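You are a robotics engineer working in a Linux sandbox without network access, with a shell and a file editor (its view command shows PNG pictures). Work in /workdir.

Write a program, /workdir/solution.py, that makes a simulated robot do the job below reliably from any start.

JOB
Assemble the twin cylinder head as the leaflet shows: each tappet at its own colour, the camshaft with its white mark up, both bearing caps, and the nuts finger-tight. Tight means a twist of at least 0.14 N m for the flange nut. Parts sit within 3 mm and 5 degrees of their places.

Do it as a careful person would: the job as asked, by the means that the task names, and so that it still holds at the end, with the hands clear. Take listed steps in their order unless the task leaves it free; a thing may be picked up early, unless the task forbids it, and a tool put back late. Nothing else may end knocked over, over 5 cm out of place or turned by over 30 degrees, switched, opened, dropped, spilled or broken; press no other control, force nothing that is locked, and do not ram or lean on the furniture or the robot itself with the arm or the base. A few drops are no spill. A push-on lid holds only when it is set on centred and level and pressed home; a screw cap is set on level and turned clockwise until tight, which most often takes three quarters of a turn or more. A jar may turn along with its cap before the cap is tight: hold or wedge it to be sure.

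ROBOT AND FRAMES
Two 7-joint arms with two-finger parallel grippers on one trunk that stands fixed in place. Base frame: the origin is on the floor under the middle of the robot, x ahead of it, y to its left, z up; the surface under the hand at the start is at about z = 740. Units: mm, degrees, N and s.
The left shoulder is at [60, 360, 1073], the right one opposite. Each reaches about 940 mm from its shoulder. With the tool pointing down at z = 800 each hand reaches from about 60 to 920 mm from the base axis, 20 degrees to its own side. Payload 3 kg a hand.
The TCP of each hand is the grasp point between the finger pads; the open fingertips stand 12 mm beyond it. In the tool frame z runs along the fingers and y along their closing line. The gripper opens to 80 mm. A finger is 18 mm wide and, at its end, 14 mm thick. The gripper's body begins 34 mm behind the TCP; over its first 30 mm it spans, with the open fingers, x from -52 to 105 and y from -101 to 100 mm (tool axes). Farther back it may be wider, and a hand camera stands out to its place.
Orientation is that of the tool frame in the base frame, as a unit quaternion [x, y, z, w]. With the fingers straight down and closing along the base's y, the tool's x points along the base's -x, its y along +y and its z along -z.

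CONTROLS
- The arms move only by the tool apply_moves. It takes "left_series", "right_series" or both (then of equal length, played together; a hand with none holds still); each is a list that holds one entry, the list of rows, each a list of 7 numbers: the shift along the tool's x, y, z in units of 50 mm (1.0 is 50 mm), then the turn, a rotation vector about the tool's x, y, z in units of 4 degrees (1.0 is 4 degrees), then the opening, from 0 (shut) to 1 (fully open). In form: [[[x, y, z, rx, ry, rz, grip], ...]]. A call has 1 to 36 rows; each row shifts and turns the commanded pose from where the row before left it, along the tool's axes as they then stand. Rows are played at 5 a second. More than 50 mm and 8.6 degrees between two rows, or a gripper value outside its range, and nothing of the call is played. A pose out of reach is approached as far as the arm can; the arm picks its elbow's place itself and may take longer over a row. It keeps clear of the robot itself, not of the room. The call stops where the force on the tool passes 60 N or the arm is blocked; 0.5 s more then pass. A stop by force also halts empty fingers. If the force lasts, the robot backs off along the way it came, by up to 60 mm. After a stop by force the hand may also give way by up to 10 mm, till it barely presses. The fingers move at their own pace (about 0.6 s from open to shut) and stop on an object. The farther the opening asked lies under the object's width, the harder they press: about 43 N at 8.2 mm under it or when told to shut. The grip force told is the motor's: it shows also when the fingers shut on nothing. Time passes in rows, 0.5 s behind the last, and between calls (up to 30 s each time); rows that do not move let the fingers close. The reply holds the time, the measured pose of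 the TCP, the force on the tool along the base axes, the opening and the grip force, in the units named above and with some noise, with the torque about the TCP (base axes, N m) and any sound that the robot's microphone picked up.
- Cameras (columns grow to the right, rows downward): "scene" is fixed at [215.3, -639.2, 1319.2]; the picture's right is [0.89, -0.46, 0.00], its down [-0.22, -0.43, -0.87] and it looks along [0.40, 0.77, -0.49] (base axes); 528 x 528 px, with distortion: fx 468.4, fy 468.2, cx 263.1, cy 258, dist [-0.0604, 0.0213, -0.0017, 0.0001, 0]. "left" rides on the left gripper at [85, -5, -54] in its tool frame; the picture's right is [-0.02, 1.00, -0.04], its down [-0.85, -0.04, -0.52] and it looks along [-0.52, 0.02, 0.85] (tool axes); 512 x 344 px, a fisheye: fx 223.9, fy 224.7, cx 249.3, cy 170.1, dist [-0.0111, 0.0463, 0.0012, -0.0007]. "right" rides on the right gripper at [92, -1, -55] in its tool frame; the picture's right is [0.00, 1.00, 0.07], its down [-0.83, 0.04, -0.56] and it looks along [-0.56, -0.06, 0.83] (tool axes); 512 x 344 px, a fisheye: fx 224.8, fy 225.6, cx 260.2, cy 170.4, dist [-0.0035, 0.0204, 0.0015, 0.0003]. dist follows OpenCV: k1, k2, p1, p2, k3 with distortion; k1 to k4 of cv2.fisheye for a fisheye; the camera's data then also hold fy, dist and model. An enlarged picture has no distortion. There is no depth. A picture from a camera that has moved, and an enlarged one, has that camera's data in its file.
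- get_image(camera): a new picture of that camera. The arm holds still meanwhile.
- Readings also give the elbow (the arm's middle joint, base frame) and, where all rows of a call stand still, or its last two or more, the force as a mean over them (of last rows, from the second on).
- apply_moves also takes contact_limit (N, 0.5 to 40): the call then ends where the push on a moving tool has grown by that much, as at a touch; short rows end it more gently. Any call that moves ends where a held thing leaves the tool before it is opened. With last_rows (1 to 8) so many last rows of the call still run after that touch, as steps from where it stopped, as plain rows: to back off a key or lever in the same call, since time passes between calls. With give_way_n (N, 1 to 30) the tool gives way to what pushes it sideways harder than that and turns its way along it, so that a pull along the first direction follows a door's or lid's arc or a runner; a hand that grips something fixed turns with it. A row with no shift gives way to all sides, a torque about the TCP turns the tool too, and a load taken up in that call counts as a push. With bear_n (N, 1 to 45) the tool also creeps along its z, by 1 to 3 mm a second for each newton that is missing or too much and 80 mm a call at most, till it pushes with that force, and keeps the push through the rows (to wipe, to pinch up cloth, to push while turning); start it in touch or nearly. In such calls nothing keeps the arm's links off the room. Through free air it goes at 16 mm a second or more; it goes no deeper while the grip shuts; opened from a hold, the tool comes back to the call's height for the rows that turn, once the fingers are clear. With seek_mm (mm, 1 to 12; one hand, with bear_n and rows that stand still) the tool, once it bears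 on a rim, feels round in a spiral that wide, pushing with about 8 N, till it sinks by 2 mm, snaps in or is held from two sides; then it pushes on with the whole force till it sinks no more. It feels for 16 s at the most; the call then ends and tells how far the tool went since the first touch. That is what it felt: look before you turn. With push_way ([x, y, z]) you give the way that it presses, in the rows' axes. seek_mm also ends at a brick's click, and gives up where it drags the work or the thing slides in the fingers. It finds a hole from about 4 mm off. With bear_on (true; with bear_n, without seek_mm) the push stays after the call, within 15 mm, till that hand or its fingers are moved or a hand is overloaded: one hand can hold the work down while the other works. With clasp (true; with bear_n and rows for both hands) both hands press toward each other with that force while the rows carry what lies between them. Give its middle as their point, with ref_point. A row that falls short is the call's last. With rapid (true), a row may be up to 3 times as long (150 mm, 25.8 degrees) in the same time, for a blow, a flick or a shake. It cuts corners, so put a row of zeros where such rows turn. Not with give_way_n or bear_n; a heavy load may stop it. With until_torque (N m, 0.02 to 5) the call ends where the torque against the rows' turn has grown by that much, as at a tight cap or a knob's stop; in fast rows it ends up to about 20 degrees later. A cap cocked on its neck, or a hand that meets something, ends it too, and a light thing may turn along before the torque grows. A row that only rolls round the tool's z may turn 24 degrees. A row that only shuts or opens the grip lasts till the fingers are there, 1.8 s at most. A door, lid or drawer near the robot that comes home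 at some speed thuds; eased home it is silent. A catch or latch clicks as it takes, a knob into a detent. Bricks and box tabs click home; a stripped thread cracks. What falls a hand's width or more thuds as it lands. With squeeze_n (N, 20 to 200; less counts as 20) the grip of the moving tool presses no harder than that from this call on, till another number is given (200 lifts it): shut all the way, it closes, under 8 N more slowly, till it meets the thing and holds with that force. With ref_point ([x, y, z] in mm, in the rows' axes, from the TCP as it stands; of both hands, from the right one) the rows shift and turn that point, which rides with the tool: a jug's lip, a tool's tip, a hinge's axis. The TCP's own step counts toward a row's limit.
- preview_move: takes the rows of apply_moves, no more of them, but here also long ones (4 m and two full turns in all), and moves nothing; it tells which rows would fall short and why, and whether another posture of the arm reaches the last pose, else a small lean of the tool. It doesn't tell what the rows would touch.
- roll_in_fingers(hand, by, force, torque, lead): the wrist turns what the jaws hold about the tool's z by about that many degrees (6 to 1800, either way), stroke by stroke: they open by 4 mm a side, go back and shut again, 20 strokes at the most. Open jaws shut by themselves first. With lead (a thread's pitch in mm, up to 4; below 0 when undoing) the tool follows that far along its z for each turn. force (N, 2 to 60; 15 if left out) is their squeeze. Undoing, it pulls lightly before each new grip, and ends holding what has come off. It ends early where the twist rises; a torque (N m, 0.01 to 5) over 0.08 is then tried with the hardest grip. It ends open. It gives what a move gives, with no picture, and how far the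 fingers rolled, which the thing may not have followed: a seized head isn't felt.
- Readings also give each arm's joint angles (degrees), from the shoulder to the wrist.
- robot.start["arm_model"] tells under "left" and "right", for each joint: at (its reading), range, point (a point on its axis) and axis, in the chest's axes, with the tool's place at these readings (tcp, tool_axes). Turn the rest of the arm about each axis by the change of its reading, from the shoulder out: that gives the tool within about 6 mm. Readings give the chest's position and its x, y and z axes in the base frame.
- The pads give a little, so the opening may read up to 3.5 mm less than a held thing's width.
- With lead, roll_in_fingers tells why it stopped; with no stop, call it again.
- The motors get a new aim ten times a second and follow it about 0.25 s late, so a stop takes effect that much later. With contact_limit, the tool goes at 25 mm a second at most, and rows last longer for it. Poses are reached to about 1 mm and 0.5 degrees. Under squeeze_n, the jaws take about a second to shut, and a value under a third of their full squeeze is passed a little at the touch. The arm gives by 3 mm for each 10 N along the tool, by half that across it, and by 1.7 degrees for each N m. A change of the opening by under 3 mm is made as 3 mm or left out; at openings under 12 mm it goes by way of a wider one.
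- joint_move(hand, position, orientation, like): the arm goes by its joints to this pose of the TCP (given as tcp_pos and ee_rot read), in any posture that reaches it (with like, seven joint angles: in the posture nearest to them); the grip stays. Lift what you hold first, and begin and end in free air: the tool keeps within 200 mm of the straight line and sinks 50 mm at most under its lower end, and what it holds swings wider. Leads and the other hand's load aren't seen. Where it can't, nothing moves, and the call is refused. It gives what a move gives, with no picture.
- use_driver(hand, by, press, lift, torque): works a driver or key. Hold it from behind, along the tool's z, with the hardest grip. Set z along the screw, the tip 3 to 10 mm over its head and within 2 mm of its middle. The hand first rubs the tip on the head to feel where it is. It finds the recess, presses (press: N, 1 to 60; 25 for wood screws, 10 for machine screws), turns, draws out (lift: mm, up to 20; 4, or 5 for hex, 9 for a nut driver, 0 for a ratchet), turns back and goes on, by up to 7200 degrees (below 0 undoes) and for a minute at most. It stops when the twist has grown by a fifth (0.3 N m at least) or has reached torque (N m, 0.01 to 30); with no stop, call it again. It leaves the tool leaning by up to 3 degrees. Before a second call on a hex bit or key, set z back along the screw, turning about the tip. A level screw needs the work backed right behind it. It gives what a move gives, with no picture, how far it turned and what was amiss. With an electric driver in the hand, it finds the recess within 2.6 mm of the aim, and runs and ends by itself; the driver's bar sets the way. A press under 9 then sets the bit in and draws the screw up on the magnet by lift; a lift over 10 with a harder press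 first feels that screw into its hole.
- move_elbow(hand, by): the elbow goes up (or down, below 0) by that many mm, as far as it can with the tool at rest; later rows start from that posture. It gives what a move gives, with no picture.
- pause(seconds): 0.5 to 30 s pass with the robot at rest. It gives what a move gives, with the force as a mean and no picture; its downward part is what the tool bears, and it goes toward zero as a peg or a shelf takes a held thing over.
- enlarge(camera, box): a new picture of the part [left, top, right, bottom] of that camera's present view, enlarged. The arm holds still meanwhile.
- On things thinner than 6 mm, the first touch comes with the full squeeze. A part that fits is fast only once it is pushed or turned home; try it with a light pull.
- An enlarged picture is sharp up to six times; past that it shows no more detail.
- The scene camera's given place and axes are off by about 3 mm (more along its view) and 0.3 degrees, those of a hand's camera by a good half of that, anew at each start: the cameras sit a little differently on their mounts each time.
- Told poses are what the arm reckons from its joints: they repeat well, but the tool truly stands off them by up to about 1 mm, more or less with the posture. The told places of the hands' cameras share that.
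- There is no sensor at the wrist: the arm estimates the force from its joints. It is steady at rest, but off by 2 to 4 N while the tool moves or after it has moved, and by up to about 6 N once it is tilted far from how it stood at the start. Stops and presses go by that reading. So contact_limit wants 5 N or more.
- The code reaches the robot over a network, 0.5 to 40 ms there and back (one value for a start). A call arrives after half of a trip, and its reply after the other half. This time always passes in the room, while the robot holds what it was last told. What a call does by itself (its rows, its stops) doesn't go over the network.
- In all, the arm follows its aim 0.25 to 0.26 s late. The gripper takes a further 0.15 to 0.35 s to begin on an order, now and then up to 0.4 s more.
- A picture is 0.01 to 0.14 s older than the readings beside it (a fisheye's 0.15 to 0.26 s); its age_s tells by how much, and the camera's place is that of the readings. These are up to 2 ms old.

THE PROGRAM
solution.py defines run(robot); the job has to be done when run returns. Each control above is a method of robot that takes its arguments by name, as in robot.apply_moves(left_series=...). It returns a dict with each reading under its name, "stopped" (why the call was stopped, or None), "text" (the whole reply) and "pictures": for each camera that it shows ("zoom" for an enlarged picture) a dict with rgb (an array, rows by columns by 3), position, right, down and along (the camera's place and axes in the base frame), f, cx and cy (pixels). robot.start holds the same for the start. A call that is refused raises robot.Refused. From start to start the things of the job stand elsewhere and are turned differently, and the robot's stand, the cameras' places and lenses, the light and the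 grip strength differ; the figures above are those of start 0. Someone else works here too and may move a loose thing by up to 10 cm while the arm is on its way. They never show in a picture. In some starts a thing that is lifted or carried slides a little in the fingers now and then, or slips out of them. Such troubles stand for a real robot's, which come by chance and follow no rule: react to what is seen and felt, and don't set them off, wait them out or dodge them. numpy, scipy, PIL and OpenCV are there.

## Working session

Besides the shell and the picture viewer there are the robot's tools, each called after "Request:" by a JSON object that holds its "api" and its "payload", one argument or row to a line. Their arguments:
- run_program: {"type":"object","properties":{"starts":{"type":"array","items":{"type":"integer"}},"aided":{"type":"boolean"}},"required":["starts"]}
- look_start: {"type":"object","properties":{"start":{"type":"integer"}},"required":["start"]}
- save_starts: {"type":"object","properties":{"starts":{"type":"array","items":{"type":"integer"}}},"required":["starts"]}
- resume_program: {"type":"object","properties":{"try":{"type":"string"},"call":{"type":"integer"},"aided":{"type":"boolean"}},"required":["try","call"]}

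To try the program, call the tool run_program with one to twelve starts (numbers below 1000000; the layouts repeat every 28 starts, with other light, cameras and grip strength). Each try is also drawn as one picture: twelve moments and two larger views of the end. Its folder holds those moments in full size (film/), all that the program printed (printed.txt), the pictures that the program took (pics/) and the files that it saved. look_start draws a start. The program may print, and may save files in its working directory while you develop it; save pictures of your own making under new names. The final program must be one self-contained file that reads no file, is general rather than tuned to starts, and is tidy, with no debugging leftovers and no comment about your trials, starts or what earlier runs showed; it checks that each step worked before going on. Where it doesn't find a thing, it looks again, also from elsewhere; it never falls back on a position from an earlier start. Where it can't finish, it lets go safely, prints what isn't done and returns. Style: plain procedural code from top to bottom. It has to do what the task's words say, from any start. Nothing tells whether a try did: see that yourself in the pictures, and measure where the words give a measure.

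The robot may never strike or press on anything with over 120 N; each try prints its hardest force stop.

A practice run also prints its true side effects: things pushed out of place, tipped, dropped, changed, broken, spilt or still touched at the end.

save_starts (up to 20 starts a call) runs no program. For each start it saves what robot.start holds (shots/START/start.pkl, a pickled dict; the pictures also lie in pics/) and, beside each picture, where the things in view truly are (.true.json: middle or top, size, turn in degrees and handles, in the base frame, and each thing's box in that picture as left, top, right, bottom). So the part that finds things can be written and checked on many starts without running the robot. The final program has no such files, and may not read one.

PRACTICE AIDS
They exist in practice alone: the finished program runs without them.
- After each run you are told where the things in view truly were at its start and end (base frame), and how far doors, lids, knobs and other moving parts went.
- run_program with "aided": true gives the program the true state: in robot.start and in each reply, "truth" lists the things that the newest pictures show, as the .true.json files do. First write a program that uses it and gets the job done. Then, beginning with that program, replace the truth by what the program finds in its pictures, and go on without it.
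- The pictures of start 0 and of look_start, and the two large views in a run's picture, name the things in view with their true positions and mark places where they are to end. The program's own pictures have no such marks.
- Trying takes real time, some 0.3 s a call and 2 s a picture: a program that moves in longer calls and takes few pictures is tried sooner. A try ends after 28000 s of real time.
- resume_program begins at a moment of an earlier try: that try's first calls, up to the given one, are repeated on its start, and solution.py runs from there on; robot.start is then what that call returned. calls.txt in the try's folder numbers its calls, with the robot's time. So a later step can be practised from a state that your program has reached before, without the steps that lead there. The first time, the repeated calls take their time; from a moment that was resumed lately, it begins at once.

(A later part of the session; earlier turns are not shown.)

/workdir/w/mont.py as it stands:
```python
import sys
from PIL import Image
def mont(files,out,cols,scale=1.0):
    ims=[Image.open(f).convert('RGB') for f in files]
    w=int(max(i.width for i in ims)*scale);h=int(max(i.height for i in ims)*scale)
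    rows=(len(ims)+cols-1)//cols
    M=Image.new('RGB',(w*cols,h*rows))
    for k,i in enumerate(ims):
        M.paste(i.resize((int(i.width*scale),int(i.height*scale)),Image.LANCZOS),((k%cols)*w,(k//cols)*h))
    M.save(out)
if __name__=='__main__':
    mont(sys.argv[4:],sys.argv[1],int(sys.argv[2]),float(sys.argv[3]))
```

```bash
cd /workdir && cat src/h_handle.py
```

```text
# ---------------------------------------------------------------- handling a part


def views_of(world, arm, part, pose):
    """Close pictures of a part; the camshaft needs two."""
    if part.kind == "camshaft":
        return [picture(world, arm, apply(pose, (x * world.scale, 0, 0)), 58, part) for x in (-95, 45)]
    return [picture(world, arm, pose[:3, 3], np.linalg.norm(part.model["corners"], axis=1).max() + 14, part)]


def look_again(world, arm, part):
    """Measure a loose part from close by; one that is no longer there is forgotten."""
    views, pose = views_of(world, arm, part, part.pose), part.pose
    if part.kind != "camshaft":
        foot = np.r_[pose[:2, 3], apply(pose, part.model["corners"])[:, 2].min()]
        _, pose = identify({part.kind: part.model}, views[0], foot, 10) or (None, pose)
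    pose = refit(part, pose, views, (3, 3, 1, 1, 1, 4))
    if pose is None or not looks_right(part.kind, part.model, pose, views[0]):
        print(f"A {part.kind} does not show where it was seen before.")
        forget(world, part, doubtful=True)
        return False
    either_way = part.kind == "tappet" and tappet_end(part.model, pose, views[0])[1] is None
    part.pose = end_for_end(pose) if either_way and pose[:3, 2] @ part.pose[:3, 2] < 0 else pose
    part.colour = tappet_colour(part, views[0])
    return True


def holds(arm):
    """Whether there is still something between the shut fingers."""
    return arm.gap > 5


def measure_held(world, arm):
    """See how the part sits in the fingers; tells whether it shows there.

    One picture tells little about depth, so that is measured only if the part has slid.
    """
    if not holds(arm):
        return False
    views = views_of(world, arm, arm.part, arm.tool @ arm.held)
    tool = views[0]["tool"]
    expected = tool @ arm.held
    x, _, z = (arm.held - arm.mount)[:3, 3]
    axes = (tool @ frame(pitch=np.degrees(np.arctan2(x, z))))[:3, :3]
    pose = refit(arm.part, expected, views, (3, 1, 3, 1.9, 5, 1.9), axes)
    if pose is None:
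        return False
    if abs((pose - expected)[:3, 3] @ axes[:, 0]) < 1 and angle_between(pose[:3, 2], expected[:3, 2]) < 3:
        pose, _ = fit(arm.part.model, shifted(pose, (expected - pose)[:3, 3]), views,
                      (1, 1, 0.15, 0.5, 0.5, 0.5), (2, 1, 1), axes)
    arm.held = inverse(tool) @ pose
    return True


def let_go(arm, rise=35):
    """Open the fingers a little and lift them off; a cap that stands on an edge is nudged over first."""
    part, arm.part = arm.part, None
    part.pose = arm.tool @ arm.held
    set_fingers(arm, arm.gap + 8)
    if part.kind == "cap" and part.pose[2, 2] < 0.7:
        move(arm, shifted(arm.aim, -20 * unit(part.pose[:3, 2] * (1, 1, 0))), 3, contact_limit=8)
    withdraw(arm, drawn_back(arm.aim, rise))


def shut_on(world, grip):
    """Shut the fingers; tells whether they hold the part, turned into line or as it lay.

    Where the camera has failed to make the part out before, a gap of the right width has to do.
    """
    arm, part = grip.arm, grip.part
    set_fingers(arm, 0)
    arm.gripped_at = arm.tool
    for pose in (grip.tool @ grip.held, part.pose):
        arm.part, arm.held = part, inverse(arm.tool) @ pose
        arm.held[1, 3] = (inverse(grip.tool) @ pose)[1, 3]
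        excess = arm.gap - span(part.model, arm.held)
        if excess < 3.5 and (measure_held(world, arm) or excess > -5 and distrust(world, arm, grip.tool)):
            return True
    arm.part = None
    set_fingers(arm, grip.opening)
    return False


def pick(world, parts, seat):
    """Grip one of the parts; gives the arm that holds it, or None."""
    grip = plan_grip(world, parts, seat)
    for _ in range(3):
        if grip is None:
            return None
        arm, part, hover = grip.arm, grip.part, drawn_back(grip.tool)
        arm.opening = grip.opening
        if not (travel(world, arm, hover) and look_again(world, arm, part) and part.colour in (seat.colour, None)):
            break
        grip = plan_grip(world, [part], seat)
        if grip is None or grip.arm is not arm or turn_between(hover, grip.tool) > 45:
            continue
        arm.opening = grip.opening
        if travel(world, arm, drawn_back(grip.tool)) and move_exactly(arm, grip.tool, 7, 0.9) and shut_on(world, grip):
            return arm
        withdraw(arm, drawn_back(grip.tool))
        break
    world.failures.append((arm, drawn_back(hover, -HOVER)))
    return None


def places_to_set_down(world, arm, seat):
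    """Poses of the hand that lay its part on free table, or the camshaft on its rest, with their costs."""
    part, options = arm.part, []
    body = body_of(arm, arm.gap + 8)
    if part.kind == "camshaft" and world.rest is not None:
        options += [(-20, world.rest @ frame((0, 0, REST_Z * world.scale), yaw, 0, roll) @ inverse(arm.held))
                    for yaw in (0, 180) for roll in range(0, 360, 10)]
    free = CELL * ndimage.distance_transform_edt(ndimage.binary_closing(world.bare))[::6, ::6]
    free -= np.linalg.norm(part.model["corners"], axis=1).max()
    spots = [(3 + max(0, 70 - room) / 10 + np.linalg.norm(spot[:2] - arm.tool[:2, 3]) / 150
              + 4 * max(strain(hand, tool_frame(spot + world.table * UP)) for hand in world.arms), spot)
             for spot, room in zip(GRID[::6, ::6][free > 25], free[free > 25])]
    for yaw in range(0, 360, 30):
        tool = tool_frame(world.table * UP, yaw, *table_lean(part.kind, arm.held))
        lowest = min(apply(tool @ arm.held, part.model["corners"])[:, 2].min(), apply(tool, body)[:, 2].min() - 2)
        options += [(cost, shifted(tool, spot + (world.table - lowest) * UP)) for cost, spot in spots]
    aligned = part.kind == "camshaft"
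    return [(cost + 5 * strain(arm, tool) + turn_between(arm.aim, tool) / 90 + distrust(world, arm, tool)
             + aligned * turn_between(tool @ arm.held, seat.poses[0]) / 3, tool)
            for cost, tool in options if strain(arm, tool) < 1]


def set_down(world, arm, seat):
    """Lay the part down as near upright as can be, else back where it lay, unless it has slipped out.

    Either way it is then looked for anew.
    """
    part = arm.part
    part.pose = arm.tool @ arm.held
    body = body_of(arm, arm.gap + 8)
    others = [(other.model, other.pose) for other in world.parts if other is not part]
    tools = (tool for _, tool in sorted(places_to_set_down(world, arm, seat), key=lambda option: option[0])
             if room_for(world, arm, body, tool) > 3
             and clearance(apply(tool @ arm.held, part.model["edges"][:, :3]), others, 40) > 30)
    for tool in itertools.chain(itertools.islice(tools, 0, 60, 5), [arm.gripped_at]):
        if holds(arm) and can_follow(world, arm, tool) and travel(world, arm, shifted(tool, 35 * UP)):
            move(arm, tool, 4, contact_limit=8)
            if distance(arm.tool, tool) < 12:
                let_go(arm, HOVER)
                break
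    if arm.part and holds(arm):
        raise RuntimeError(f"there is no place to lay the {part.kind} down")
    print(f"A {part.kind}", "has slipped out of the fingers." if arm.part else "was laid down for a new grip.")
    arm.part = None
    world.failures.append((arm, arm.gripped_at))
    forget(world, part)


def drag_clear(world, arm):
    """Pull the camshaft lengthwise out from beside the head, so that its middle can be gripped."""
    part = arm.part
    move(arm, shifted(arm.aim, 110 * unit((arm.aim - part.pose)[:3, 3] * (1, 1, 0)) + 4 * UP), 4, contact_limit=15)
    let_go(arm, HOVER)
    forget(world, part)


def locate_head(world, arm, seat):
    """How far the head stands off its known place, as this camera sees it from here."""
    point = seat.poses[0][:3, 3]
    view = picture(world, arm, point, 120 if seat.kind == "camshaft" else 70)
    pose, score = fit(world.models["head"], world.head, [view], (1.5, 1.5, 1.5, 0.2, 0.2, 0.3), (3, 1.5, 1),
                      pivot=point)
    return pose @ inverse(world.head) if score > 0.25 else np.eye(4)


def line_up(world, arm, seat):
    """Bring the held part right over its seat; gives the hand's pose that would seat it, or None."""
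    lift = (ENTRY[seat.kind] * world.scale + 8) * UP
    offset = None
    for _ in range(5):
        _, seated = plan_seating(world, arm, arm.part, arm.held, seat)
        if seated is None:
            return None
        goal = (np.eye(4) if offset is None else offset) @ seated @ inverse(arm.held)
        hover = shifted(goal, lift)
        if offset is not None and distance(arm.tool, hover) < 12 and turn_between(arm.tool, hover) < 4:
            move_exactly(arm, shifted(hover, -4 * UP))
            seat.offset = offset
            return goal if holds(arm) else None
        if can_follow(world, arm, goal) and travel(world, arm, shifted(hover, 4 * UP)) and measure_held(world, arm):
            offset = locate_head(world, arm, seat)
            continue
        if holds(arm):
            world.failures.append((arm, goal))
        if not measure_held(world, arm):
            return None
    return None


def lower_in(world, arm, seat, goal):
    """Lower the part as far as the fingers have room; tells whether its seat now guides it."""
    body, guided = body_of(arm, arm.gap + 8), GUIDED[seat.kind] * world.scale
    lifts = np.arange(7 * world.scale if seat.kind == "nut" else -0.5, guided - 1, 0.5)
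    margin = 4.5 if seat.kind == "cap" else 1.5
    lift = next((lift for lift in lifts if room_for(world, arm, body, shifted(goal, lift * UP)) > margin), lifts[-1])
    if not move(arm, shifted(goal, lift * UP), 3, contact_limit=9) and arm.tool[2, 3] > goal[2, 3] + guided:
        move(arm, at_height(arm.aim, goal[2, 3] + lift), 1.5, contact_limit=12)
    if seat.kind != "camshaft" and arm.tool[2, 3] > goal[2, 3] + guided and holds(arm):
        play(arm, [arm.aim] * 3, bear_n=8, seek_mm=3, push_way=(-arm.aim[2, :3]).tolist())
    return holds(arm) and arm.tool[2, 3] < goal[2, 3] + guided


def see_camshaft(world, part, place):
    """The pose of the camshaft in its bearings, seen from above, or None."""
    arm = go_and_see(world, place[:3, 3] + 260 * UP, place[:3, 3])
    view = picture(world, arm, apply(place, SHAFT_MIDDLE), 150, part)
    pose, score = fit_camshaft(part.model, place, view)
    if score < 0.33:
        return None
    return refit(part, shifted(pose, (place - pose)[:3, 3]), [view], (1, 1, 0.5, 1.9, 1.9, 1))


def see_small_part(world, arm, part, place):
    """The pose of a part that is somewhere between its seat and where it was let go, or None."""
    views = views_of(world, arm, part, blend(place, part.pose, 0.5))
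    poses = (refit(part, at_height(place, z), views, (0.2, 0.2, 3, 1.9, 1.9, 1.9))
             for z in np.arange(place[2, 3] + 2, part.pose[2, 3] + 8, 6))
    return next((pose for pose in poses if pose is not None), None)


def seat_error(world, arm, part, seat):
    """Look at a part in its seat; gives how high it stands and how far it is tilted, or None."""
    place = seat.offset @ min(seat.poses, key=lambda pose: turn_between(pose, part.pose))
    pose = see_camshaft(world, part, place) if part.kind == "camshaft" else see_small_part(world, arm, part, place)
    if pose is None:
        return None
    part.pose = pose
    return pose[2, 3] - place[2, 3], angle_between(pose[:3, 2], place[:3, 2])


def is_home(error):
    return error is not None and error[0] < 2 and error[1] < 4.5


def press_home(arm, part):
    """Push on the top of a part with the shut fingers."""
    start = arm.aim
    set_fingers(arm, 0)
    move(arm, shifted(start, (part.pose - start)[:3, 3] * (1, 1, 0)), 5, contact_limit=8)
    move(arm, at_height(arm.aim, part.pose[2, 3] - ENTRY[part.kind] / 2), 3, contact_limit=15)
    withdraw(arm, at_height(arm.aim, start[2, 3]))
    set_fingers(arm, 40)


def insert(world, arm, seat):
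    """Put the held part into its seat and let go; tells whether that came about."""
    for _ in range(3):
        goal = line_up(world, arm, seat)
        if goal is None:
            return False
        if lower_in(world, arm, seat, goal):
            let_go(arm)
            return True
        move(arm, at_height(arm.aim, goal[2, 3] + ENTRY[seat.kind] + 12), 4)
        world.failures.append((arm, goal))
    return False


def sits_well(world, arm, part, seat):
    """Check a part that was let go in its seat, and press it home if it stands high."""
    error = seat_error(world, arm, part, seat)
    if error and error[0] > 2:
        press_home(arm, part)
        error = seat_error(world, arm, part, seat)
    if error is None:
        forget(world, part)
    return is_home(error)


def stand_over_nut(world, nut):
    """Bring a hand over a nut, its pads facing two flats and its wrist free to turn; gives that arm.

    The hand stands upright unless the nut is too far away for that.
    """
    options, tips = [], nut.pose[:3, 3] + 23 * UP
    for arm, yaw, pitch in itertools.product(world.arms, range(-5, 355, 60), (0, -18, 18)):
        tool = tool_frame(tips, heading(nut.pose) + yaw, pitch) @ frame(-TIPS)
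        effort = max(strain(arm, swung(tool, -turn, tips)) for turn in (0, 30, 60 if pitch else 90))
        detour = abs(to_polar(arm, tool) - stance(arm))[3] / 90 + distance(arm.aim, tool) / 150
        cost = 4 * effort + 20 * (effort > 1.08) + abs(pitch) / 2 + detour + distrust(world, arm, tool)
        options.append((cost, arm, tool))
    for _, arm, tool in sorted(options, key=lambda option: option[0]):
        arm.opening = 24.0
        if can_follow(world, arm, tool) and travel(world, arm, tool):
            return arm
    raise RuntimeError("no hand gets to a nut to turn it")


def run_down(arm):
    """Roll the nut between the fingers until its twist rises."""
    for _ in range(3):
        reply = arm.robot.roll_in_fingers(hand=arm.hand, by=900, lead=LEAD, torque=0.18)
        note(arm, reply, resync=True)
        if reply["stopped"]:
            return


def twist_home(arm):
    """Turn a nut with the hardest grip, flat by flat and once round at most; tells whether it came to a stand.

    The torque reading is too coarse for so light a twist. But the nut's corners wedge the pads apart
    only once it takes all that the fingers can give, which is well over 0.14 N m.
    """
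    start = arm.aim
    for stroke in range(1, 7):
        set_fingers(arm, 0)
        gaps = [arm.gap]
        while gaps[-1] < min(gaps) + 0.65 and len(gaps) <= 10:
            play(arm, [swung(arm.aim, -turn, apply(arm.aim, TIPS)) for turn in (2, 4, 6, 6)])
            gaps.append(arm.gap)
        set_fingers(arm, 24)
        if gaps[-1] >= min(gaps) + 0.65:
            return True
        if not move_exactly(arm, shifted(start, -stroke * LEAD / 6 * UP)):
            break
    return False


def tighten(world, arm, nut, seat, snug=False):
    """Run a nut down its stud, unless it is snug already, and twist it home; false if it has left the stud."""
    tight = False
    for _ in range(12):
        seat.offset = locate_head(world, arm, seat)
        error = seat_error(world, arm, nut, seat)
        if error is None:
            forget(world, nut)
            return False
        if tight and is_home(error):
            return True
        arm = stand_over_nut(world, nut)
        hover, stud = arm.aim, locate_head(world, arm, seat) @ seat.poses[0]
        leans = angle_between(hover[:3, 2], -UP) > 9
        tips = np.r_[stud[:2, 3], nut.pose[2, 3] - (2 if leans else 3) * world.scale]
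        if not move_exactly(arm, shifted(hover, tips - apply(hover, TIPS))):
            world.failures.append((arm, hover))
        elif snug or leans:
            snug, tight = False, twist_home(arm)
        else:
            run_down(arm)
            snug, tight = True, False
        withdraw(arm, at_height(arm.aim, hover[2, 3]))
    raise RuntimeError("a nut does not come tight")


def loose_parts(world, seat):
    """The loose parts for this seat, else tappets that hide their colour; failing both, all is surveyed afresh."""
    for _ in range(3):
        if seat.kind in missing(world):
            survey(world)
        loose = [part for part in world.parts if part.kind == seat.kind and not part.seated]
        for colour in (seat.colour, None):
            if any(part.colour == colour for part in loose):
                return [part for part in loose if part.colour == colour]
        world.parts = [part for part in world.parts if part.seated]
    raise RuntimeError(f"a {seat.kind} is nowhere to be seen or cannot be gripped where it lies")


def install(world, seat):
    """Fetch a part for a seat and fit it, starting over whenever a step fails."""
    world.failures, world.doubts = [], []
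    for _ in range(24):
        arm = pick(world, loose_parts(world, seat), seat)
        if arm is None:
            continue
        part = arm.part
        if by_the_end(arm.held):
            drag_clear(world, arm)
        elif not insert(world, arm, seat):
            set_down(world, arm, seat)
        elif (tighten if seat.kind == "nut" else sits_well)(world, arm, part, seat):
            seat.part, seat.done, part.seated = part, True, True
            return
    raise RuntimeError(f"a {seat.kind} does not go into its place")
```

```bash
cd /workdir && cat src/g_plan.py
```

```text
# ---------------------------------------------------------------- planning a grip

HOVER = 60
LEAD = 1.25
ENTRY = {"tappet": 14.5, "camshaft": 15.5, "cap": 33.7, "nut": 15.7}  # a part engages this high over its seat
GUIDED = {"tappet": 7, "camshaft": 2, "cap": 20, "nut": 11}  # and may be let go from this high
# Where room is short, a grip makes do with less play beside the part and with a shift off its middle, at a cost.
LEEWAYS = ((5, (0, 0, 0), 0), (2.2, (0, 0, 0), 2), (2.2, (0, 0, 3), 8), (2.2, (4, 0, 2.5), 10), (2.2, (-4, 0, 2.5), 10))


def list_seats(world):
    """The parts' places in the leaflet's order, each with all poses at which its part fits."""
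    places = [("tappet", colour, (x, 0, FLOOR_Z + 0.5 + TAPPET_HEIGHT / 2), 15)
              for x, colour in zip(BORE_X, world.colours)]
    places += [("camshaft", None, (0, 0, SADDLE_Z), 360)]
    places += [("cap", None, (x, 0, SADDLE_Z + 0.3 + CAP_HEIGHT / 2), 180) for x in (-SADDLE_X, SADDLE_X)]
    places += [("nut", None, (x, y, SADDLE_Z + 0.6 + CAP_HEIGHT + NUT_HEIGHT / 2), 15)
               for x in (-SADDLE_X, SADDLE_X) for y in (STUD_Y, -STUD_Y)]
    return [SimpleNamespace(kind=kind, colour=colour, part=None, done=False, offset=np.eye(4),
                            poses=[world.head @ frame(np.multiply(place, world.scale), yaw)
                                   for yaw in range(0, 360, step)])
            for kind, colour, place, step in places]


def pinches(world, part):
    """Ways to pinch a part: a cost, the point between the pads, their closing line's yaw and roll, a twist.

    With a twist the hand stands askew, and the part turns into line as the fingers shut.
    """
    up = part.pose[2, 2]
    endwise = [(5, (0, 0, 0), side * UP) for side in (-1, 1)]
    if part.kind == "tappet":
        ways = [(0, (0, 0, 8 * up), across) for across in ring(1, 0, count=24)] + endwise
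    elif part.kind == "nut":
        ways = [(k % 2 * 1.5, (0, 0, 2.5 * up), across)
                for k, across in enumerate(ring(1, 0, count=12, phase=30))] + endwise
    elif part.kind == "camshaft":
        ways = [(cost, (x, 0, 0), across) for x, cost in ((0, 0), (-40, 2), (-135, 35), (101, 45))
                for across in ring(1, 0, count=24)[:, [2, 0, 1]]]
    else:
        ways = [(abs(y) / 8, (0, y, 4 * up), across) for across in ring(1, 0, count=4)[:, [0, 2, 1]]
                for y in ((-20, 20) if abs(across[2]) > 0.5 else (0, -20, 20, -27, 27))]
        ways += [(4, (0, 0, 4 * up), (0, side, 0)) for side in (-1, 1)]
    result = []
    for cost, point, across in ways:
        x, y, z = part.pose[:3, :3] @ across
        yaw, roll = np.degrees([np.arctan2(-x, y), np.arcsin(np.clip(z, -1, 1))])
        turns_into_line = part.kind == "cap" or part.kind != "camshaft" and abs(up) < 0.85
        twists = [0, -20, 20, -35, 35] if turns_into_line else [0]
        along_head = wrap(heading(world.head) - yaw, 90)
        if part.kind != "camshaft" and abs(along_head) <= max(twists) + 15:
            twists.append(along_head)
        result += [(cost + abs(twist) / 8 + (twist != 0), apply(part.pose, np.multiply(point, world.scale)),
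                    yaw, roll, twist) for twist in twists if abs(roll) < 35]
    return result


def span(model, held):
    """How wide a held part is between the pads."""
    points = apply(held, model["edges"][:, :3])
    return 2 * abs(points[(abs(points[:, 0]) < 9.5) & (points[:, 2] < 12.5), 1]).max(initial=0)


def table_lean(kind, held):
    """The pitch and roll, as far as the table allows, that bring a held part nearest to upright."""
    up = held[:3, 2]
    level = np.cross(held[:3, 0 if kind == "camshaft" else 1], (0, 1, 0))
    if kind in ("cap", "camshaft") and np.linalg.norm(level) > 0.7 and up[2] > -0.3:
        up = (0, np.copysign(1, up[1]), 0) - np.sign(level[2]) * level
    return np.clip(lean_for(up), (-26, -27), (42, 27))


def drawn_back(tool, by=HOVER):
    """The hand's pose farther up, along the faces of its pads."""
    return shifted(tool, by * unit(UP - tool[2, 1] * tool[:3, 1]))


def distrust(world, arm, pose):
    """A cost for poses like those at which this hand has failed."""
    count = sum(other is arm and distance(pose, failed) < 40 and turn_between(pose, failed) < 25
                for other, failed in world.failures)
    return (0, 3, 10, 40, np.inf)[min(count, 4)]


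def by_the_end(held):
    """Whether this grip is too far from the part's middle to carry it."""
    return np.linalg.norm(held[:3, 3]) > 80


def plan_seating(world, arm, part, held, seat):
    """The cost of seating a part that is held like this, and its pose there, or None if it cannot be done."""
    if angle_between(held[:3, 2], -UP) > 50 or by_the_end(held) or part.colour != seat.colour:
        return np.inf, None
    body, options = body_of(arm, span(part.model, held) + 6), []
    for pose in seat.poses:
        tool = shifted(pose @ inverse(held), (GUIDED[part.kind] - 2) * world.scale * UP)
        effort = strain(arm, tool)
        if effort < (1.4 if arm.part else 1):
            turn = turn_between(arm.aim, tool) / 60 if arm.part else 0
            options.append((4 * effort + turn + distrust(world, arm, tool), pose, tool))
    best = np.inf, None
    for cost, pose, tool in sorted(options, key=lambda option: option[0]):
        if cost >= best[0] - 0.5:
            break
        room = room_for(world, arm, body, tool, part)
        cost += max(0, 5 - room) / 2
        if room > (-0.5 if arm.part else 1) and cost < best[0]:
            best = cost, pose
    return best


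def list_grips(world, part):
    """Every grip on a part that an arm can reach, with a first guess at its cost."""
    grips = []
    pitches = (0, 12, -12, 24, -24, 34, -30, 42, -38, 49, 55)
    for (cost, point, yaw, roll, twist), pitch in itertools.product(pinches(world, part), pitches):
        below = {"nut": 5.5, "camshaft": 10 - abs(roll) / 7}.get(part.kind, 7) * world.scale
        depth = frame(max(3, (below - 9 * abs(np.sin(np.radians(pitch)))) / np.cos(np.radians(pitch))) * UP - TIPS)
        held = inverse(tool_frame(point, yaw, pitch, roll) @ depth) @ part.pose
        tool = tool_frame(point, yaw + twist, pitch, 0 if part.kind == "nut" and abs(roll) < 15 else roll) @ depth
        width = span(part.model, inverse(tool) @ part.pose)
        tilt_left = angle_between((tool_frame(point, 0, *table_lean(part.kind, held)) @ held)[:3, 2], UP)
        cost += (max(pitch, -2 * pitch) + abs(roll)) / 12 + tilt_left / 3
        shifts = apply(frame(yaw=yaw + twist), [shift for _, shift, _ in LEEWAYS])
        for arm in world.arms:
            effort = strain(arm, tool)
            if effort < 1 and width < 77.5:
                detour = turn_between(arm.aim, tool) / 70 + (distance(arm.aim, arm.parking) < 30)
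                total = cost + 4 * effort + detour + distrust(world, arm, tool)
                grips += [SimpleNamespace(arm=arm, part=part, tool=shifted(tool, shift), cost=total + extra,
                                          held=shifted(held, -shift @ tool[:3, :3]), checked=False,
                                          opening=min(80, width + 2 * margin))
                          for (margin, _, extra), shift in zip(LEEWAYS, shifts)]
    return grips


def further_cost(world, seat, grip):
    """What a grip costs in room, in sight of the part and in the work that follows."""
    arm, part = grip.arm, grip.part
    body = body_of(arm, grip.opening)
    room = room_for(world, arm, body, grip.tool, part)
    if room < 1 or any(room_for(world, arm, body, drawn_back(grip.tool, by), part, 1) < 0.5 for by in (12, 25)):
        return np.inf
    view = dict(arm.lens, pose=drawn_back(grip.tool) @ arm.mount, screens=known_things(world, part))
    unseen = 1 - in_sight(view, apply(part.pose, part.model["edges"][::5, :3]) + UP).mean()
    cost, seated = plan_seating(world, arm, part, grip.held, seat)
    return (10 - room) / 3 + 12 * unseen + (12 if seated is None else cost)


def plan_grip(world, parts, seat):
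    """The cheapest grip that the robot can carry out; parts that allow none have to be found anew."""
    grips = [grip for part in parts for grip in list_grips(world, part)]
    while grips:
        grips.sort(key=lambda grip: -grip.cost)
        grip = grips.pop()
        if not grip.checked:
            grip.cost, grip.checked = grip.cost + further_cost(world, seat, grip) - 1.5, True
            grips += [grip] if np.isfinite(grip.cost) else []
        elif can_follow(world, grip.arm, grip.tool):
            return grip
        else:
            grips = [other for other in grips if other.arm is not grip.arm or other.part is not grip.part
                     or turn_between(other.tool, grip.tool) > 10]
    for part in parts:
        forget(world, part, doubtful=True)
    return None
```

```bash
cd /workdir && ls runs | tail -14 && ls runs/053_start246 && cat runs/053_start246/printed.txt | head -40 && cat w/lg.sh
```

```text
052_start39
052_start42
053_start236
053_start237
053_start238
053_start239
053_start240
053_start241
053_start242
053_start243
053_start244
053_start245
053_start246
053_start247
bare.png
calls.txt
debug.txt
film
film.png
joints.txt
o0003.jpg
o0005.jpg
o0006.jpg
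o0008.jpg
o0012.jpg
o0016.jpg
o0019.jpg
o0020.jpg
o0023.jpg
o0024.jpg
o0027.jpg
o0028.jpg
o0031.jpg
o0032.jpg
o0035.jpg
o0036.jpg
o0037.jpg
o0038.jpg
o0039.jpg
o0040.jpg
o0044.jpg
o0045.jpg
o0046.jpg
o0047.jpg
o0048.jpg
o0049.jpg
o0050.jpg
o0054.jpg
o0055.jpg
o0056.jpg
o0057.jpg
o0058.jpg
o0062.jpg
o0067.jpg
o0070.jpg
o0071.jpg
o0077.jpg
o0080.jpg
o0085.jpg
o0089.jpg
o0090.jpg
o0095.jpg
o0100.jpg
o0105.jpg
o0109.jpg
o0110.jpg
o0118.jpg
o0121.jpg
o0126.jpg
o0129.jpg
o0130.jpg
o0136.jpg
o0139.jpg
o0140.jpg
o0148.jpg
o0149.jpg
o0155.jpg
o0156.jpg
o0162.jpg
o0163.jpg
o0166.jpg
o0167.jpg
o0172.jpg
o0173.jpg
o0179.jpg
o0180.jpg
o0183.jpg
o0184.jpg
o0189.jpg
o0190.jpg
o0196.jpg
o0197.jpg
o0202.jpg
o0203.jpg
o0212.jpg
o0213.jpg
o0223.jpg
o0224.jpg
o0229.jpg
o0230.jpg
o0239.jpg
o0240.jpg
o0246.jpg
o0247.jpg
o0254.jpg
o0255.jpg
o0259.jpg
o0260.jpg
o0265.jpg
o0266.jpg
o0269.jpg
o0270.jpg
o0271.jpg
o0280.jpg
o0283.jpg
o0286.jpg
o0292.jpg
o0296.jpg
o0297.jpg
o0305.jpg
o0308.jpg
o0313.jpg
o0316.jpg
o0317.jpg
o0325.jpg
o0328.jpg
o0331.jpg
o0336.jpg
o0339.jpg
o0340.jpg
o0346.jpg
o0349.jpg
o0354.jpg
o0357.jpg
o0358.jpg
o0365.jpg
o0368.jpg
o0373.jpg
o0376.jpg
o0377.jpg
o0385.jpg
o0388.jpg
o0393.jpg
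o0396.jpg
o0397.jpg
o0404.jpg
o0407.jpg
o0410.jpg
o0411.jpg
o0412.jpg
o0413.jpg
o0414.jpg
o0415.jpg
o0416.jpg
o0417.jpg
o0418.jpg
o0419.jpg
o0420.jpg
o0421.jpg
o0422.jpg
o0425.jpg
pics
printed.txt
solution.py
world.pkl
The cylinder head is assembled.
TRUE tap4 1.1/0 cam1 1.3/2 cap2 1.2/0 nut4 8.6/0
real 1010 cpu 178 pick@144 pick@208 pick@218 pick@235
#!/bin/bash
# lg.sh run from to
awk -v a=$2 -v b=$3 '$1>=a && $1<=b' /workdir/runs/$1/debug.txt | grep -v "<install\|<insert\|  insert \|<go_and" | sed -e 's/np.float64//g; s/apply_moves //; s/.contact_limit.: /cl/; s/ None False//; s/  */ /g; s/\[\]$//' | cut -c1-${4:-170}
```

```bash
cd /workdir && w/lg.sh 053_start246 131 262 190
```

```text
 132 230 <line_up -> P([ 635.6 -196.6 853.9] y81.8 t179.9) 
 132 230 lower_in right seat P([ 635.6 -196.6 853.9] y81.8 t179.9)
 133 232 <lower_in -> True 
 135 236 sits_well right {tappet P([ 635.7 -196.2 836.9] y51.8 t0.2) False blue} seat
 136 236 refit tappet 0.79 (([-0.12,0.02,-2.49]),([-0.23,-0.2,-0.01]))
 136 236 seat_error right {tappet P([ 635.7 -196.2 836.9] y51.8 t0.2) False blue} seat -> (-0.49,0.31) 
 136 236 <sits_well -> True 
 136 236 install seat[ 643.8 -136.9 863. ]
 136 236 pick ({camshaft P([504.4 -58.7 767.3] y-105.8 t63.9) False None}) seat
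 137 236 plan_grip ({camshaft P([504.4 -58.7 767.3] y-105.8 t63.9) False None}) seat -> right P([502.9 -58.3 774.8] y74.0 t161.1) w25.1 c30.6 [2.4s]
 138 241 travel right P([484.3 -52.9 831.5] y74.0 t161.1) -> True 
 140 241 refit camshaft 0.62 (([0.47,-0.6,0.02]),([-0.52,-1.48,-0.52]))
 140 241 look_again right {camshaft P([504.4 -58.7 767.3] y-105.8 t63.9) False None} -> True 
 141 241 plan_grip ({camshaft P([504.9 -59.3 767.3] y-106.2 t65.5) False None}) seat -> right P([503.2 -58.8 775. ] y73.5 t159.5) w25.1 c30.6 [2.2s]
 142 245 travel right P([483.1 -52.9 831.2] y73.5 t159.5) -> True 
 143 249 * {cl9} [502.3, -58.6, 775.7] F [-0.2, -0.2, 1.2] gap 25.4 ["stopped in row 14 (right hand): the force on the tool changed by as much as was asked; the commanded pose now lies on th
 144 252 <pick -> None [5.2s]
 144 252 pick ({camshaft P([504.9 -59.3 767.3] y-106.2 t65.5) False None}) seat
 145 260 travel right P([ 330. -520.2 1123. ] y-0.0 t180.0) -> True 
 146 260 plan_grip ({camshaft P([504.9 -59.3 767.3] y-106.2 t65.5) False None}) seat -> left P([503.2 -58.8 775. ] y-106.5 t159.5) w25.1 c33.0 [2.5s]
 147 268 travel left P([483.1 -52.9 831.2] y-106.5 t159.5) -> True 
 149 268 refit camshaft 0.63 (([0.36,0.37,0.22]),([-0.18,-1.21,0.07]))
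 149 268 look_again left {camshaft P([504.9 -59.3 767.3] y-106.2 t65.5) False None} -> True 
 150 268 plan_grip ({camshaft P([505.2 -58.9 767.5] y-106.5 t66.7) False None}) seat -> left P([543. 69.7 770.5] y-106.5 t173.3) w51.3 c57.3 [3.9s]
 151 275 travel left P([536.3 71.7 830.1] y-106.5 t173.3) -> True 
 154 281 shut 41.0 63.3
 156 281 refit camshaft 0.64 (([0.07,0.1,-0.4]),([0.03,0.1,-0.03]))
 156 281 measure_held left -> True 
 156 281 <pick -> left [7.5s]
 156 281 drag_clear left
 157 284 * {cl15} [543.0, 71.4, 769.9] F [-0.6, -0.8, 0.0] gap 41.0 ["stopped in row 9 (left hand): the force on the tool changed by as much as was asked; the commanded pose now lies on the 
 159 288 forget {camshaft P([506.4 -57.7 767.7] y-105.7 t66.6) False None} -> None 
 159 288 <drag_clear -> None 
 159 288 survey 
 159 288 go_and_see [ 506.4 -57.68 1167.12] [506.4 -57.68 747.12]
 161 294 travel left P([ 563.8 -37.7 1076.7] y20.0 t156.0) -> True 
 162 294 find_long_thing [524.19 8.95 775.12] 70 -> (P([502.5 -60.4 774.8] y-106.5 t0.0),0.33) 
 163 294 fit_camshaft P([502.5 -60.4 774.8] y-106.5 t0.0) -> (P([503.8 -58.3 767.1] y-105.7 t66.9),0.53) [4.1s]
 163 294 <survey -> None [5.2s]
 163 294 pick ({camshaft P([503.8 -58.3 767.1] y-105.7 t66.9) False None}) seat
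 164 294 plan_grip ({camshaft P([503.8 -58.3 767.1] y-105.7 t66.9) False None}) seat -> left P([541.4 70.4 769.4] y-106.4 t173.1) w51.3 c58.9 [5.2s]
 165 311 travel left P([534.5 72.5 828.9] y-106.4 t173.1) -> True 
 167 311 refit camshaft 0.65 (([2.58,1.09,0.23]),([0.24,-0.8,0.02]))
 167 311 look_again left {camshaft P([503.8 -58.3 767.1] y-105.7 t66.9) False None} -> True 
 168 311 plan_grip ({camshaft P([506.4 -57.2 767.3] y-106.8 t67.6) False None}) seat -> left P([543.9 71.5 770.8] y-106.4 t172.4) w51.3 c57.2 [4.9s]
 169 318 travel left P([536.3 73.8 830.2] y-106.4 t172.4) -> True 
 171 324 shut 41.0 62.8
 173 324 refit camshaft 0.63 (([-0.53,1.27,0.32]),([0.25,-0.15,-0.04]))
 173 324 measure_held left -> True 
 173 324 <pick -> left [11.4s]
 173 324 drag_clear left
 174 326 * {cl15} [543.9, 72.2, 770.6] F [1.9, 0.3, -0.6] gap 41.0 ["stopped in row 8 (left hand): the force on the tool changed by as much as was asked; the commanded pose now lies on the r
 176 331 forget {camshaft P([506.2 -57.1 767.7] y-106.5 t67.5) False None} -> None 
 176 331 <drag_clear -> None 
 176 331 survey 
 176 331 go_and_see [ 506.2 -57.13 1167.12] [506.2 -57.13 747.12]
 178 337 travel left P([ 563.6 -37.2 1076.7] y20.0 t156.0) -> True 
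 179 337 find_long_thing [522.31 -0.27 775.12] 70 -> (P([503.1 -60.3 774.7] y-106.4 t0.0),0.33) 
 180 337 fit_camshaft P([503.1 -60.3 774.7] y-106.4 t0.0) -> (P([504.4 -58.3 767.1] y-105.6 t67.0),0.54) [3.2s]
 180 337 <survey -> None [4.6s]
 180 337 pick ({camshaft P([504.4 -58.3 767.1] y-105.6 t67.0) False None}) seat
 181 337 plan_grip ({camshaft P([504.4 -58.3 767.1] y-105.6 t67.0) False None}) seat -> left P([541.8 70.5 769.3] y-106.3 t173.0) w51.3 c59.0 [4.9s]
 182 353 travel left P([534.8 72.6 828.9] y-106.3 t173.0) -> True 
 184 353 refit camshaft 0.64 (([1.87,0.74,0.38]),([0.31,-0.72,0.11]))
 184 353 look_again left {camshaft P([504.4 -58.3 767.1] y-105.6 t67.0) False None} -> True 
 185 353 plan_grip ({camshaft P([506.2 -57.5 767.4] y-106.7 t67.6) False None}) seat -> left P([543.4 71.3 770.9] y-106.3 t172.4) w51.3 c57.2 [5.0s]
 186 360 travel left P([535.8 73.5 830.4] y-106.3 t172.4) -> True 
 188 365 shut 41.0 62.7
 190 365 refit camshaft 0.66 (([-0.15,-0.39,-0.01]),([0.12,-0.1,-0.07]))
 190 365 measure_held left -> True 
 190 365 <pick -> left [11.2s]
 190 365 drag_clear left
 191 368 * {cl15} [544.2, 71.8, 770.9] F [2.3, 0.1, -0.9] gap 41.0 ["stopped in row 9 (left hand): the force on the tool changed by as much as was asked; the commanded pose now lies on the r
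 193 372 forget {camshaft P([507.8 -57.6 767.6] y-105.9 t67.6) False None} -> None 
 193 372 <drag_clear -> None 
 193 372 survey 
 193 372 go_and_see [ 507.82 -57.59 1167.12] [507.82 -57.59 747.12]
 195 379 travel left P([ 565.2 -37.6 1076.7] y20.0 t156.0) -> True 
 196 379 find_long_thing [531.28 -41.46 775.12] 70 -> (P([530.4 -67.4 774.7] y-96.0 t0.0),0.32) 
 197 379 fit_camshaft P([530.4 -67.4 774.7] y-96.0 t0.0) -> (P([531.4 -64.5 762.2] y-98.6 t52.9),0.49) [2.4s]
 197 379 <survey -> None [3.8s]
 197 379 pick ({camshaft P([531.4 -64.5 762.2] y-98.6 t52.9) False None}) seat
 198 392 travel left P([ 330. 519.8 1123. ] y-0.0 t180.0) -> True 
 199 392 plan_grip ({camshaft P([531.4 -64.5 762.2] y-98.6 t52.9) False None}) seat -> right P([537. -18.5 769.2] y84.2 t130.6) w34.0 c38.0 [2.9s]
 201 400 * {cl12} [544.8, -18.4, 829.3] F [0.8, -3.2, 1.4] gap 34.5 
 201 400 travel right P([544.4 -19.3 828.8] y84.2 t130.6) -> True 
 203 400 refit camshaft 0.63 (([-0.29,-0.34,0.34]),([0.26,0.15,-0.49]))
 203 400 look_again right {camshaft P([531.4 -64.5 762.2] y-98.6 t52.9) False None} -> True 
 204 400 plan_grip ({camshaft P([531.1 -64.9 762.6] y-99.4 t52.7) False None}) seat -> right P([537.1 -18.1 769.2] y83.7 t124.7) w34.0 c37.4 [2.5s]
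 206 407 * {cl12} [544.1, -19.0, 828.4] F [0.4, -1.7, 1.0] gap 34.5 
 206 407 travel right P([544.7 -19. 828.7] y83.7 t124.7) -> True 
 207 409 * {cl9} [540.7, -17.8, 793.3] F [-0.4, -1.9, 0.4] gap 34.5 ["stopped in row 9 (right hand): the force on the tool changed by as much as was asked; the commanded pose now lies on the
 208 412 <pick -> None [6.1s]
 208 412 pick ({camshaft P([531.1 -64.9 762.6] y-99.4 t52.7) False None}) seat
 209 412 plan_grip ({camshaft P([531.1 -64.9 762.6] y-99.4 t52.7) False None}) seat -> right P([537.1 -18.1 769.2] y83.7 t124.7) w34.0 c40.3 [2.4s]
 211 417 * {cl12} [544.4, -19.2, 829.0] F [1.2, -2.2, -0.4] gap 34.5 
 211 417 travel right P([544.7 -19. 828.7] y83.7 t124.7) -> True 
 213 417 refit camshaft 0.61 (([0.75,0.27,0.12]),([0.06,-0.01,0.45]))
 213 417 look_again right {camshaft P([531.1 -64.9 762.6] y-99.4 t52.7) False None} -> True 
 214 417 plan_grip ({camshaft P([531.8 -64.6 762.7] y-99.0 t52.7) False None}) seat -> right P([537.5 -18.6 769.9] y84.1 t130.6) w34.0 c38.7 [2.5s]
 216 424 * {cl12} [545.4, -19.3, 829.4] F [2.1, -1.0, 0.9] gap 34.5 
 216 424 travel right P([545.1 -19.4 829.5] y84.1 t130.6) -> True 
 217 426 * {cl9} [539.7, -17.7, 786.8] F [0.5, -2.2, 0.9] gap 34.5 ["stopped in row 11 (right hand): the force on the tool changed by as much as was asked; the commanded pose now lies on the
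 218 429 <pick -> None [5.6s]
 218 429 pick ({camshaft P([531.8 -64.6 762.7] y-99.0 t52.7) False None}) seat
 219 439 travel right P([ 330. -520.2 1123. ] y-0.0 t180.0) -> True 
 220 439 plan_grip ({camshaft P([531.8 -64.6 762.7] y-99.0 t52.7) False None}) seat -> left P([537.5 -17.8 769.3] y84.1 t124.7) w34.0 c42.0 [3.6s]
 222 450 * {cl12} [542.6, -19.5, 829.5] F [-2.7, -0.9, 1.0] gap 34.2 
 222 450 travel left P([545.1 -18.6 828.9] y84.1 t124.7) -> True 
 224 450 refit camshaft 0.61 (([-0.08,-0.35,0.1]),([-0.12,0.,0.37]))
 224 450 look_again left {camshaft P([531.8 -64.6 762.7] y-99.0 t52.7) False None} -> True 
 225 461 travel left P([ 330. 519.8 1123. ] y-0.0 t180.0) -> True 
 226 461 plan_grip ({camshaft P([531.8 -64.9 762.8] y-98.5 t52.7) False None}) seat -> right P([537.1 -18.9 770. ] y84.5 t130.6) w34.0 c47.9 [3.4s]
 228 469 * {cl12} [544.5, -20.4, 829.1] F [0.8, -2.4, 0.6] gap 34.5 
 228 469 travel right P([544.7 -19.6 829.5] y84.5 t130.6) -> True 
 230 469 refit camshaft 0.63 (([0.24,-0.08,-0.17]),([0.05,0.04,-0.]))
 230 469 look_again right {camshaft P([531.8 -64.9 762.8] y-98.5 t52.7) False None} -> True 
 231 469 plan_grip ({camshaft P([532. -65. 762.6] y-98.5 t52.7) False None}) seat -> right P([537.4 -19. 769.8] y84.5 t130.6) w34.0 c45.6 [2.8s]
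 233 476 * {cl12} [545.3, -19.9, 829.3] F [1.3, -2.1, 1.2] gap 34.5 
 233 476 travel right P([545. -19.7 829.3] y84.5 t130.6) -> True 
 234 479 * {cl9} [539.8, -18.7, 786.6] F [0.6, -1.4, 2.6] gap 34.5 ["stopped in row 11 (right hand): the force on the tool changed by as much as was asked; the commanded pose now lies on the
 235 481 <pick -> None [11.3s]
 235 481 pick ({camshaft P([532. -65. 762.6] y-98.5 t52.7) False None}) seat
 236 493 travel right P([ 330. -520.2 1123. ] y-0.0 t180.0) -> True 
 237 493 plan_grip ({camshaft P([532. -65. 762.6] y-98.5 t52.7) False None}) seat -> left P([545. 68.4 770.7] y-96.0 t172.4) w51.3 c54.5 [4.6s]
 238 499 travel left P([537.1 69.2 830.2] y-96.0 t172.4) -> True 
 240 499 refit camshaft 0.62 (([1.63,0.91,-0.06]),([0.32,-0.06,0.31]))
 240 499 look_again left {camshaft P([532. -65. 762.6] y-98.5 t52.7) False None} -> True 
 241 499 plan_grip ({camshaft P([533.6 -64.1 762.6] y-98.6 t52.7) False None}) seat -> left P([545.9 69.3 771.4] y-95.8 t172.3) w51.3 c52.1 [3.6s]
 242 505 travel left P([538. 70.1 830.9] y-95.8 t172.3) -> True 
 245 511 shut 41.0 62.7
 247 511 refit camshaft 0.62 (([-0.09,1.63,0.31]),([0.14,-0.17,-0.05]))
 247 511 measure_held left -> True 
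 247 511 <pick -> left [9.6s]
 247 511 drag_clear left
 248 519 * {cl15} [556.8, 171.8, 772.9] F [0.1, 0.4, -2.6] gap 41.0 
 249 521 * {cl15} [556.5, 177.9, 776.8] F [0.2, -0.5, 4.5] gap 41.0 
 251 526 forget {camshaft P([544.4 44.8 768.1] y-98.5 t52.7) False None} -> None 
 251 526 <drag_clear -> None 
 251 526 survey 
 251 526 go_and_see [ 544.37 44.8 1167.12] [544.37 44.8 747.12]
 253 532 travel left P([ 601.8 64.8 1076.7] y20.0 t156.0) -> True 
 254 532 find_long_thing [545.09 66.97 775.12] 70 -> (P([543.8 40.7 774.6] y-94.7 t0.0),0.32) 
 255 532 fit_camshaft P([543.8 40.7 774.6] y-94.7 t0.0) -> (P([544.5 43.5 762.4] y-97.4 t52.5),0.49) [2.1s]
 255 532 <survey -> None [3.3s]
 255 532 pick ({camshaft P([544.5 43.5 762.4] y-97.4 t52.5) False None}) seat
 256 542 travel left P([ 330. 519.8 1123. ] y-0.0 t180.0) -> True 
 257 542 plan_grip ({camshaft P([544.5 43.5 762.4] y-97.4 t52.5) False None}) seat -> right P([542.5 43.7 770.3] y84.3 t157.5) w25.1 c15.3 [1.7s]
 258 549 travel right P([519.7 46. 825.7] y84.3 t157.5) -> True 
 260 549 refit camshaft 0.64 (([-0.57,0.19,-0.46]),([0.14,-0.33,-0.5]))
 260 549 look_again right {camshaft P([544.5 43.5 762.4] y-97.4 t52.5) False None} -> True 
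 261 549 plan_grip ({camshaft P([544. 43.7 762. ] y-98.1 t52.8) False None}) seat -> right P([545.7 83.4 771.3] y83.7 t157.2) w25.1 c17.9 [2.1s]
 262 554 travel right P([522.6 86. 826.6] y83.7 t157.2) -> True 
```

```bash
cd /workdir && rm -f w/m.png && cd runs/053_start246 && python3 ../../w/mont.py /workdir/w/m.png 4 0.6 o0155.jpg o0156.jpg o0162.jpg o0163.jpg o0166.jpg o0167.jpg o0172.jpg o0173.jpg && ls film
```

```text
00_0s.png
01_39s.png
02_69s.png
03_114s.png
04_144s.png
05_207s.png
06_260s.png
07_365s.png
08_468s.png
09_648s.png
10_760s.png
11_808s.png
```

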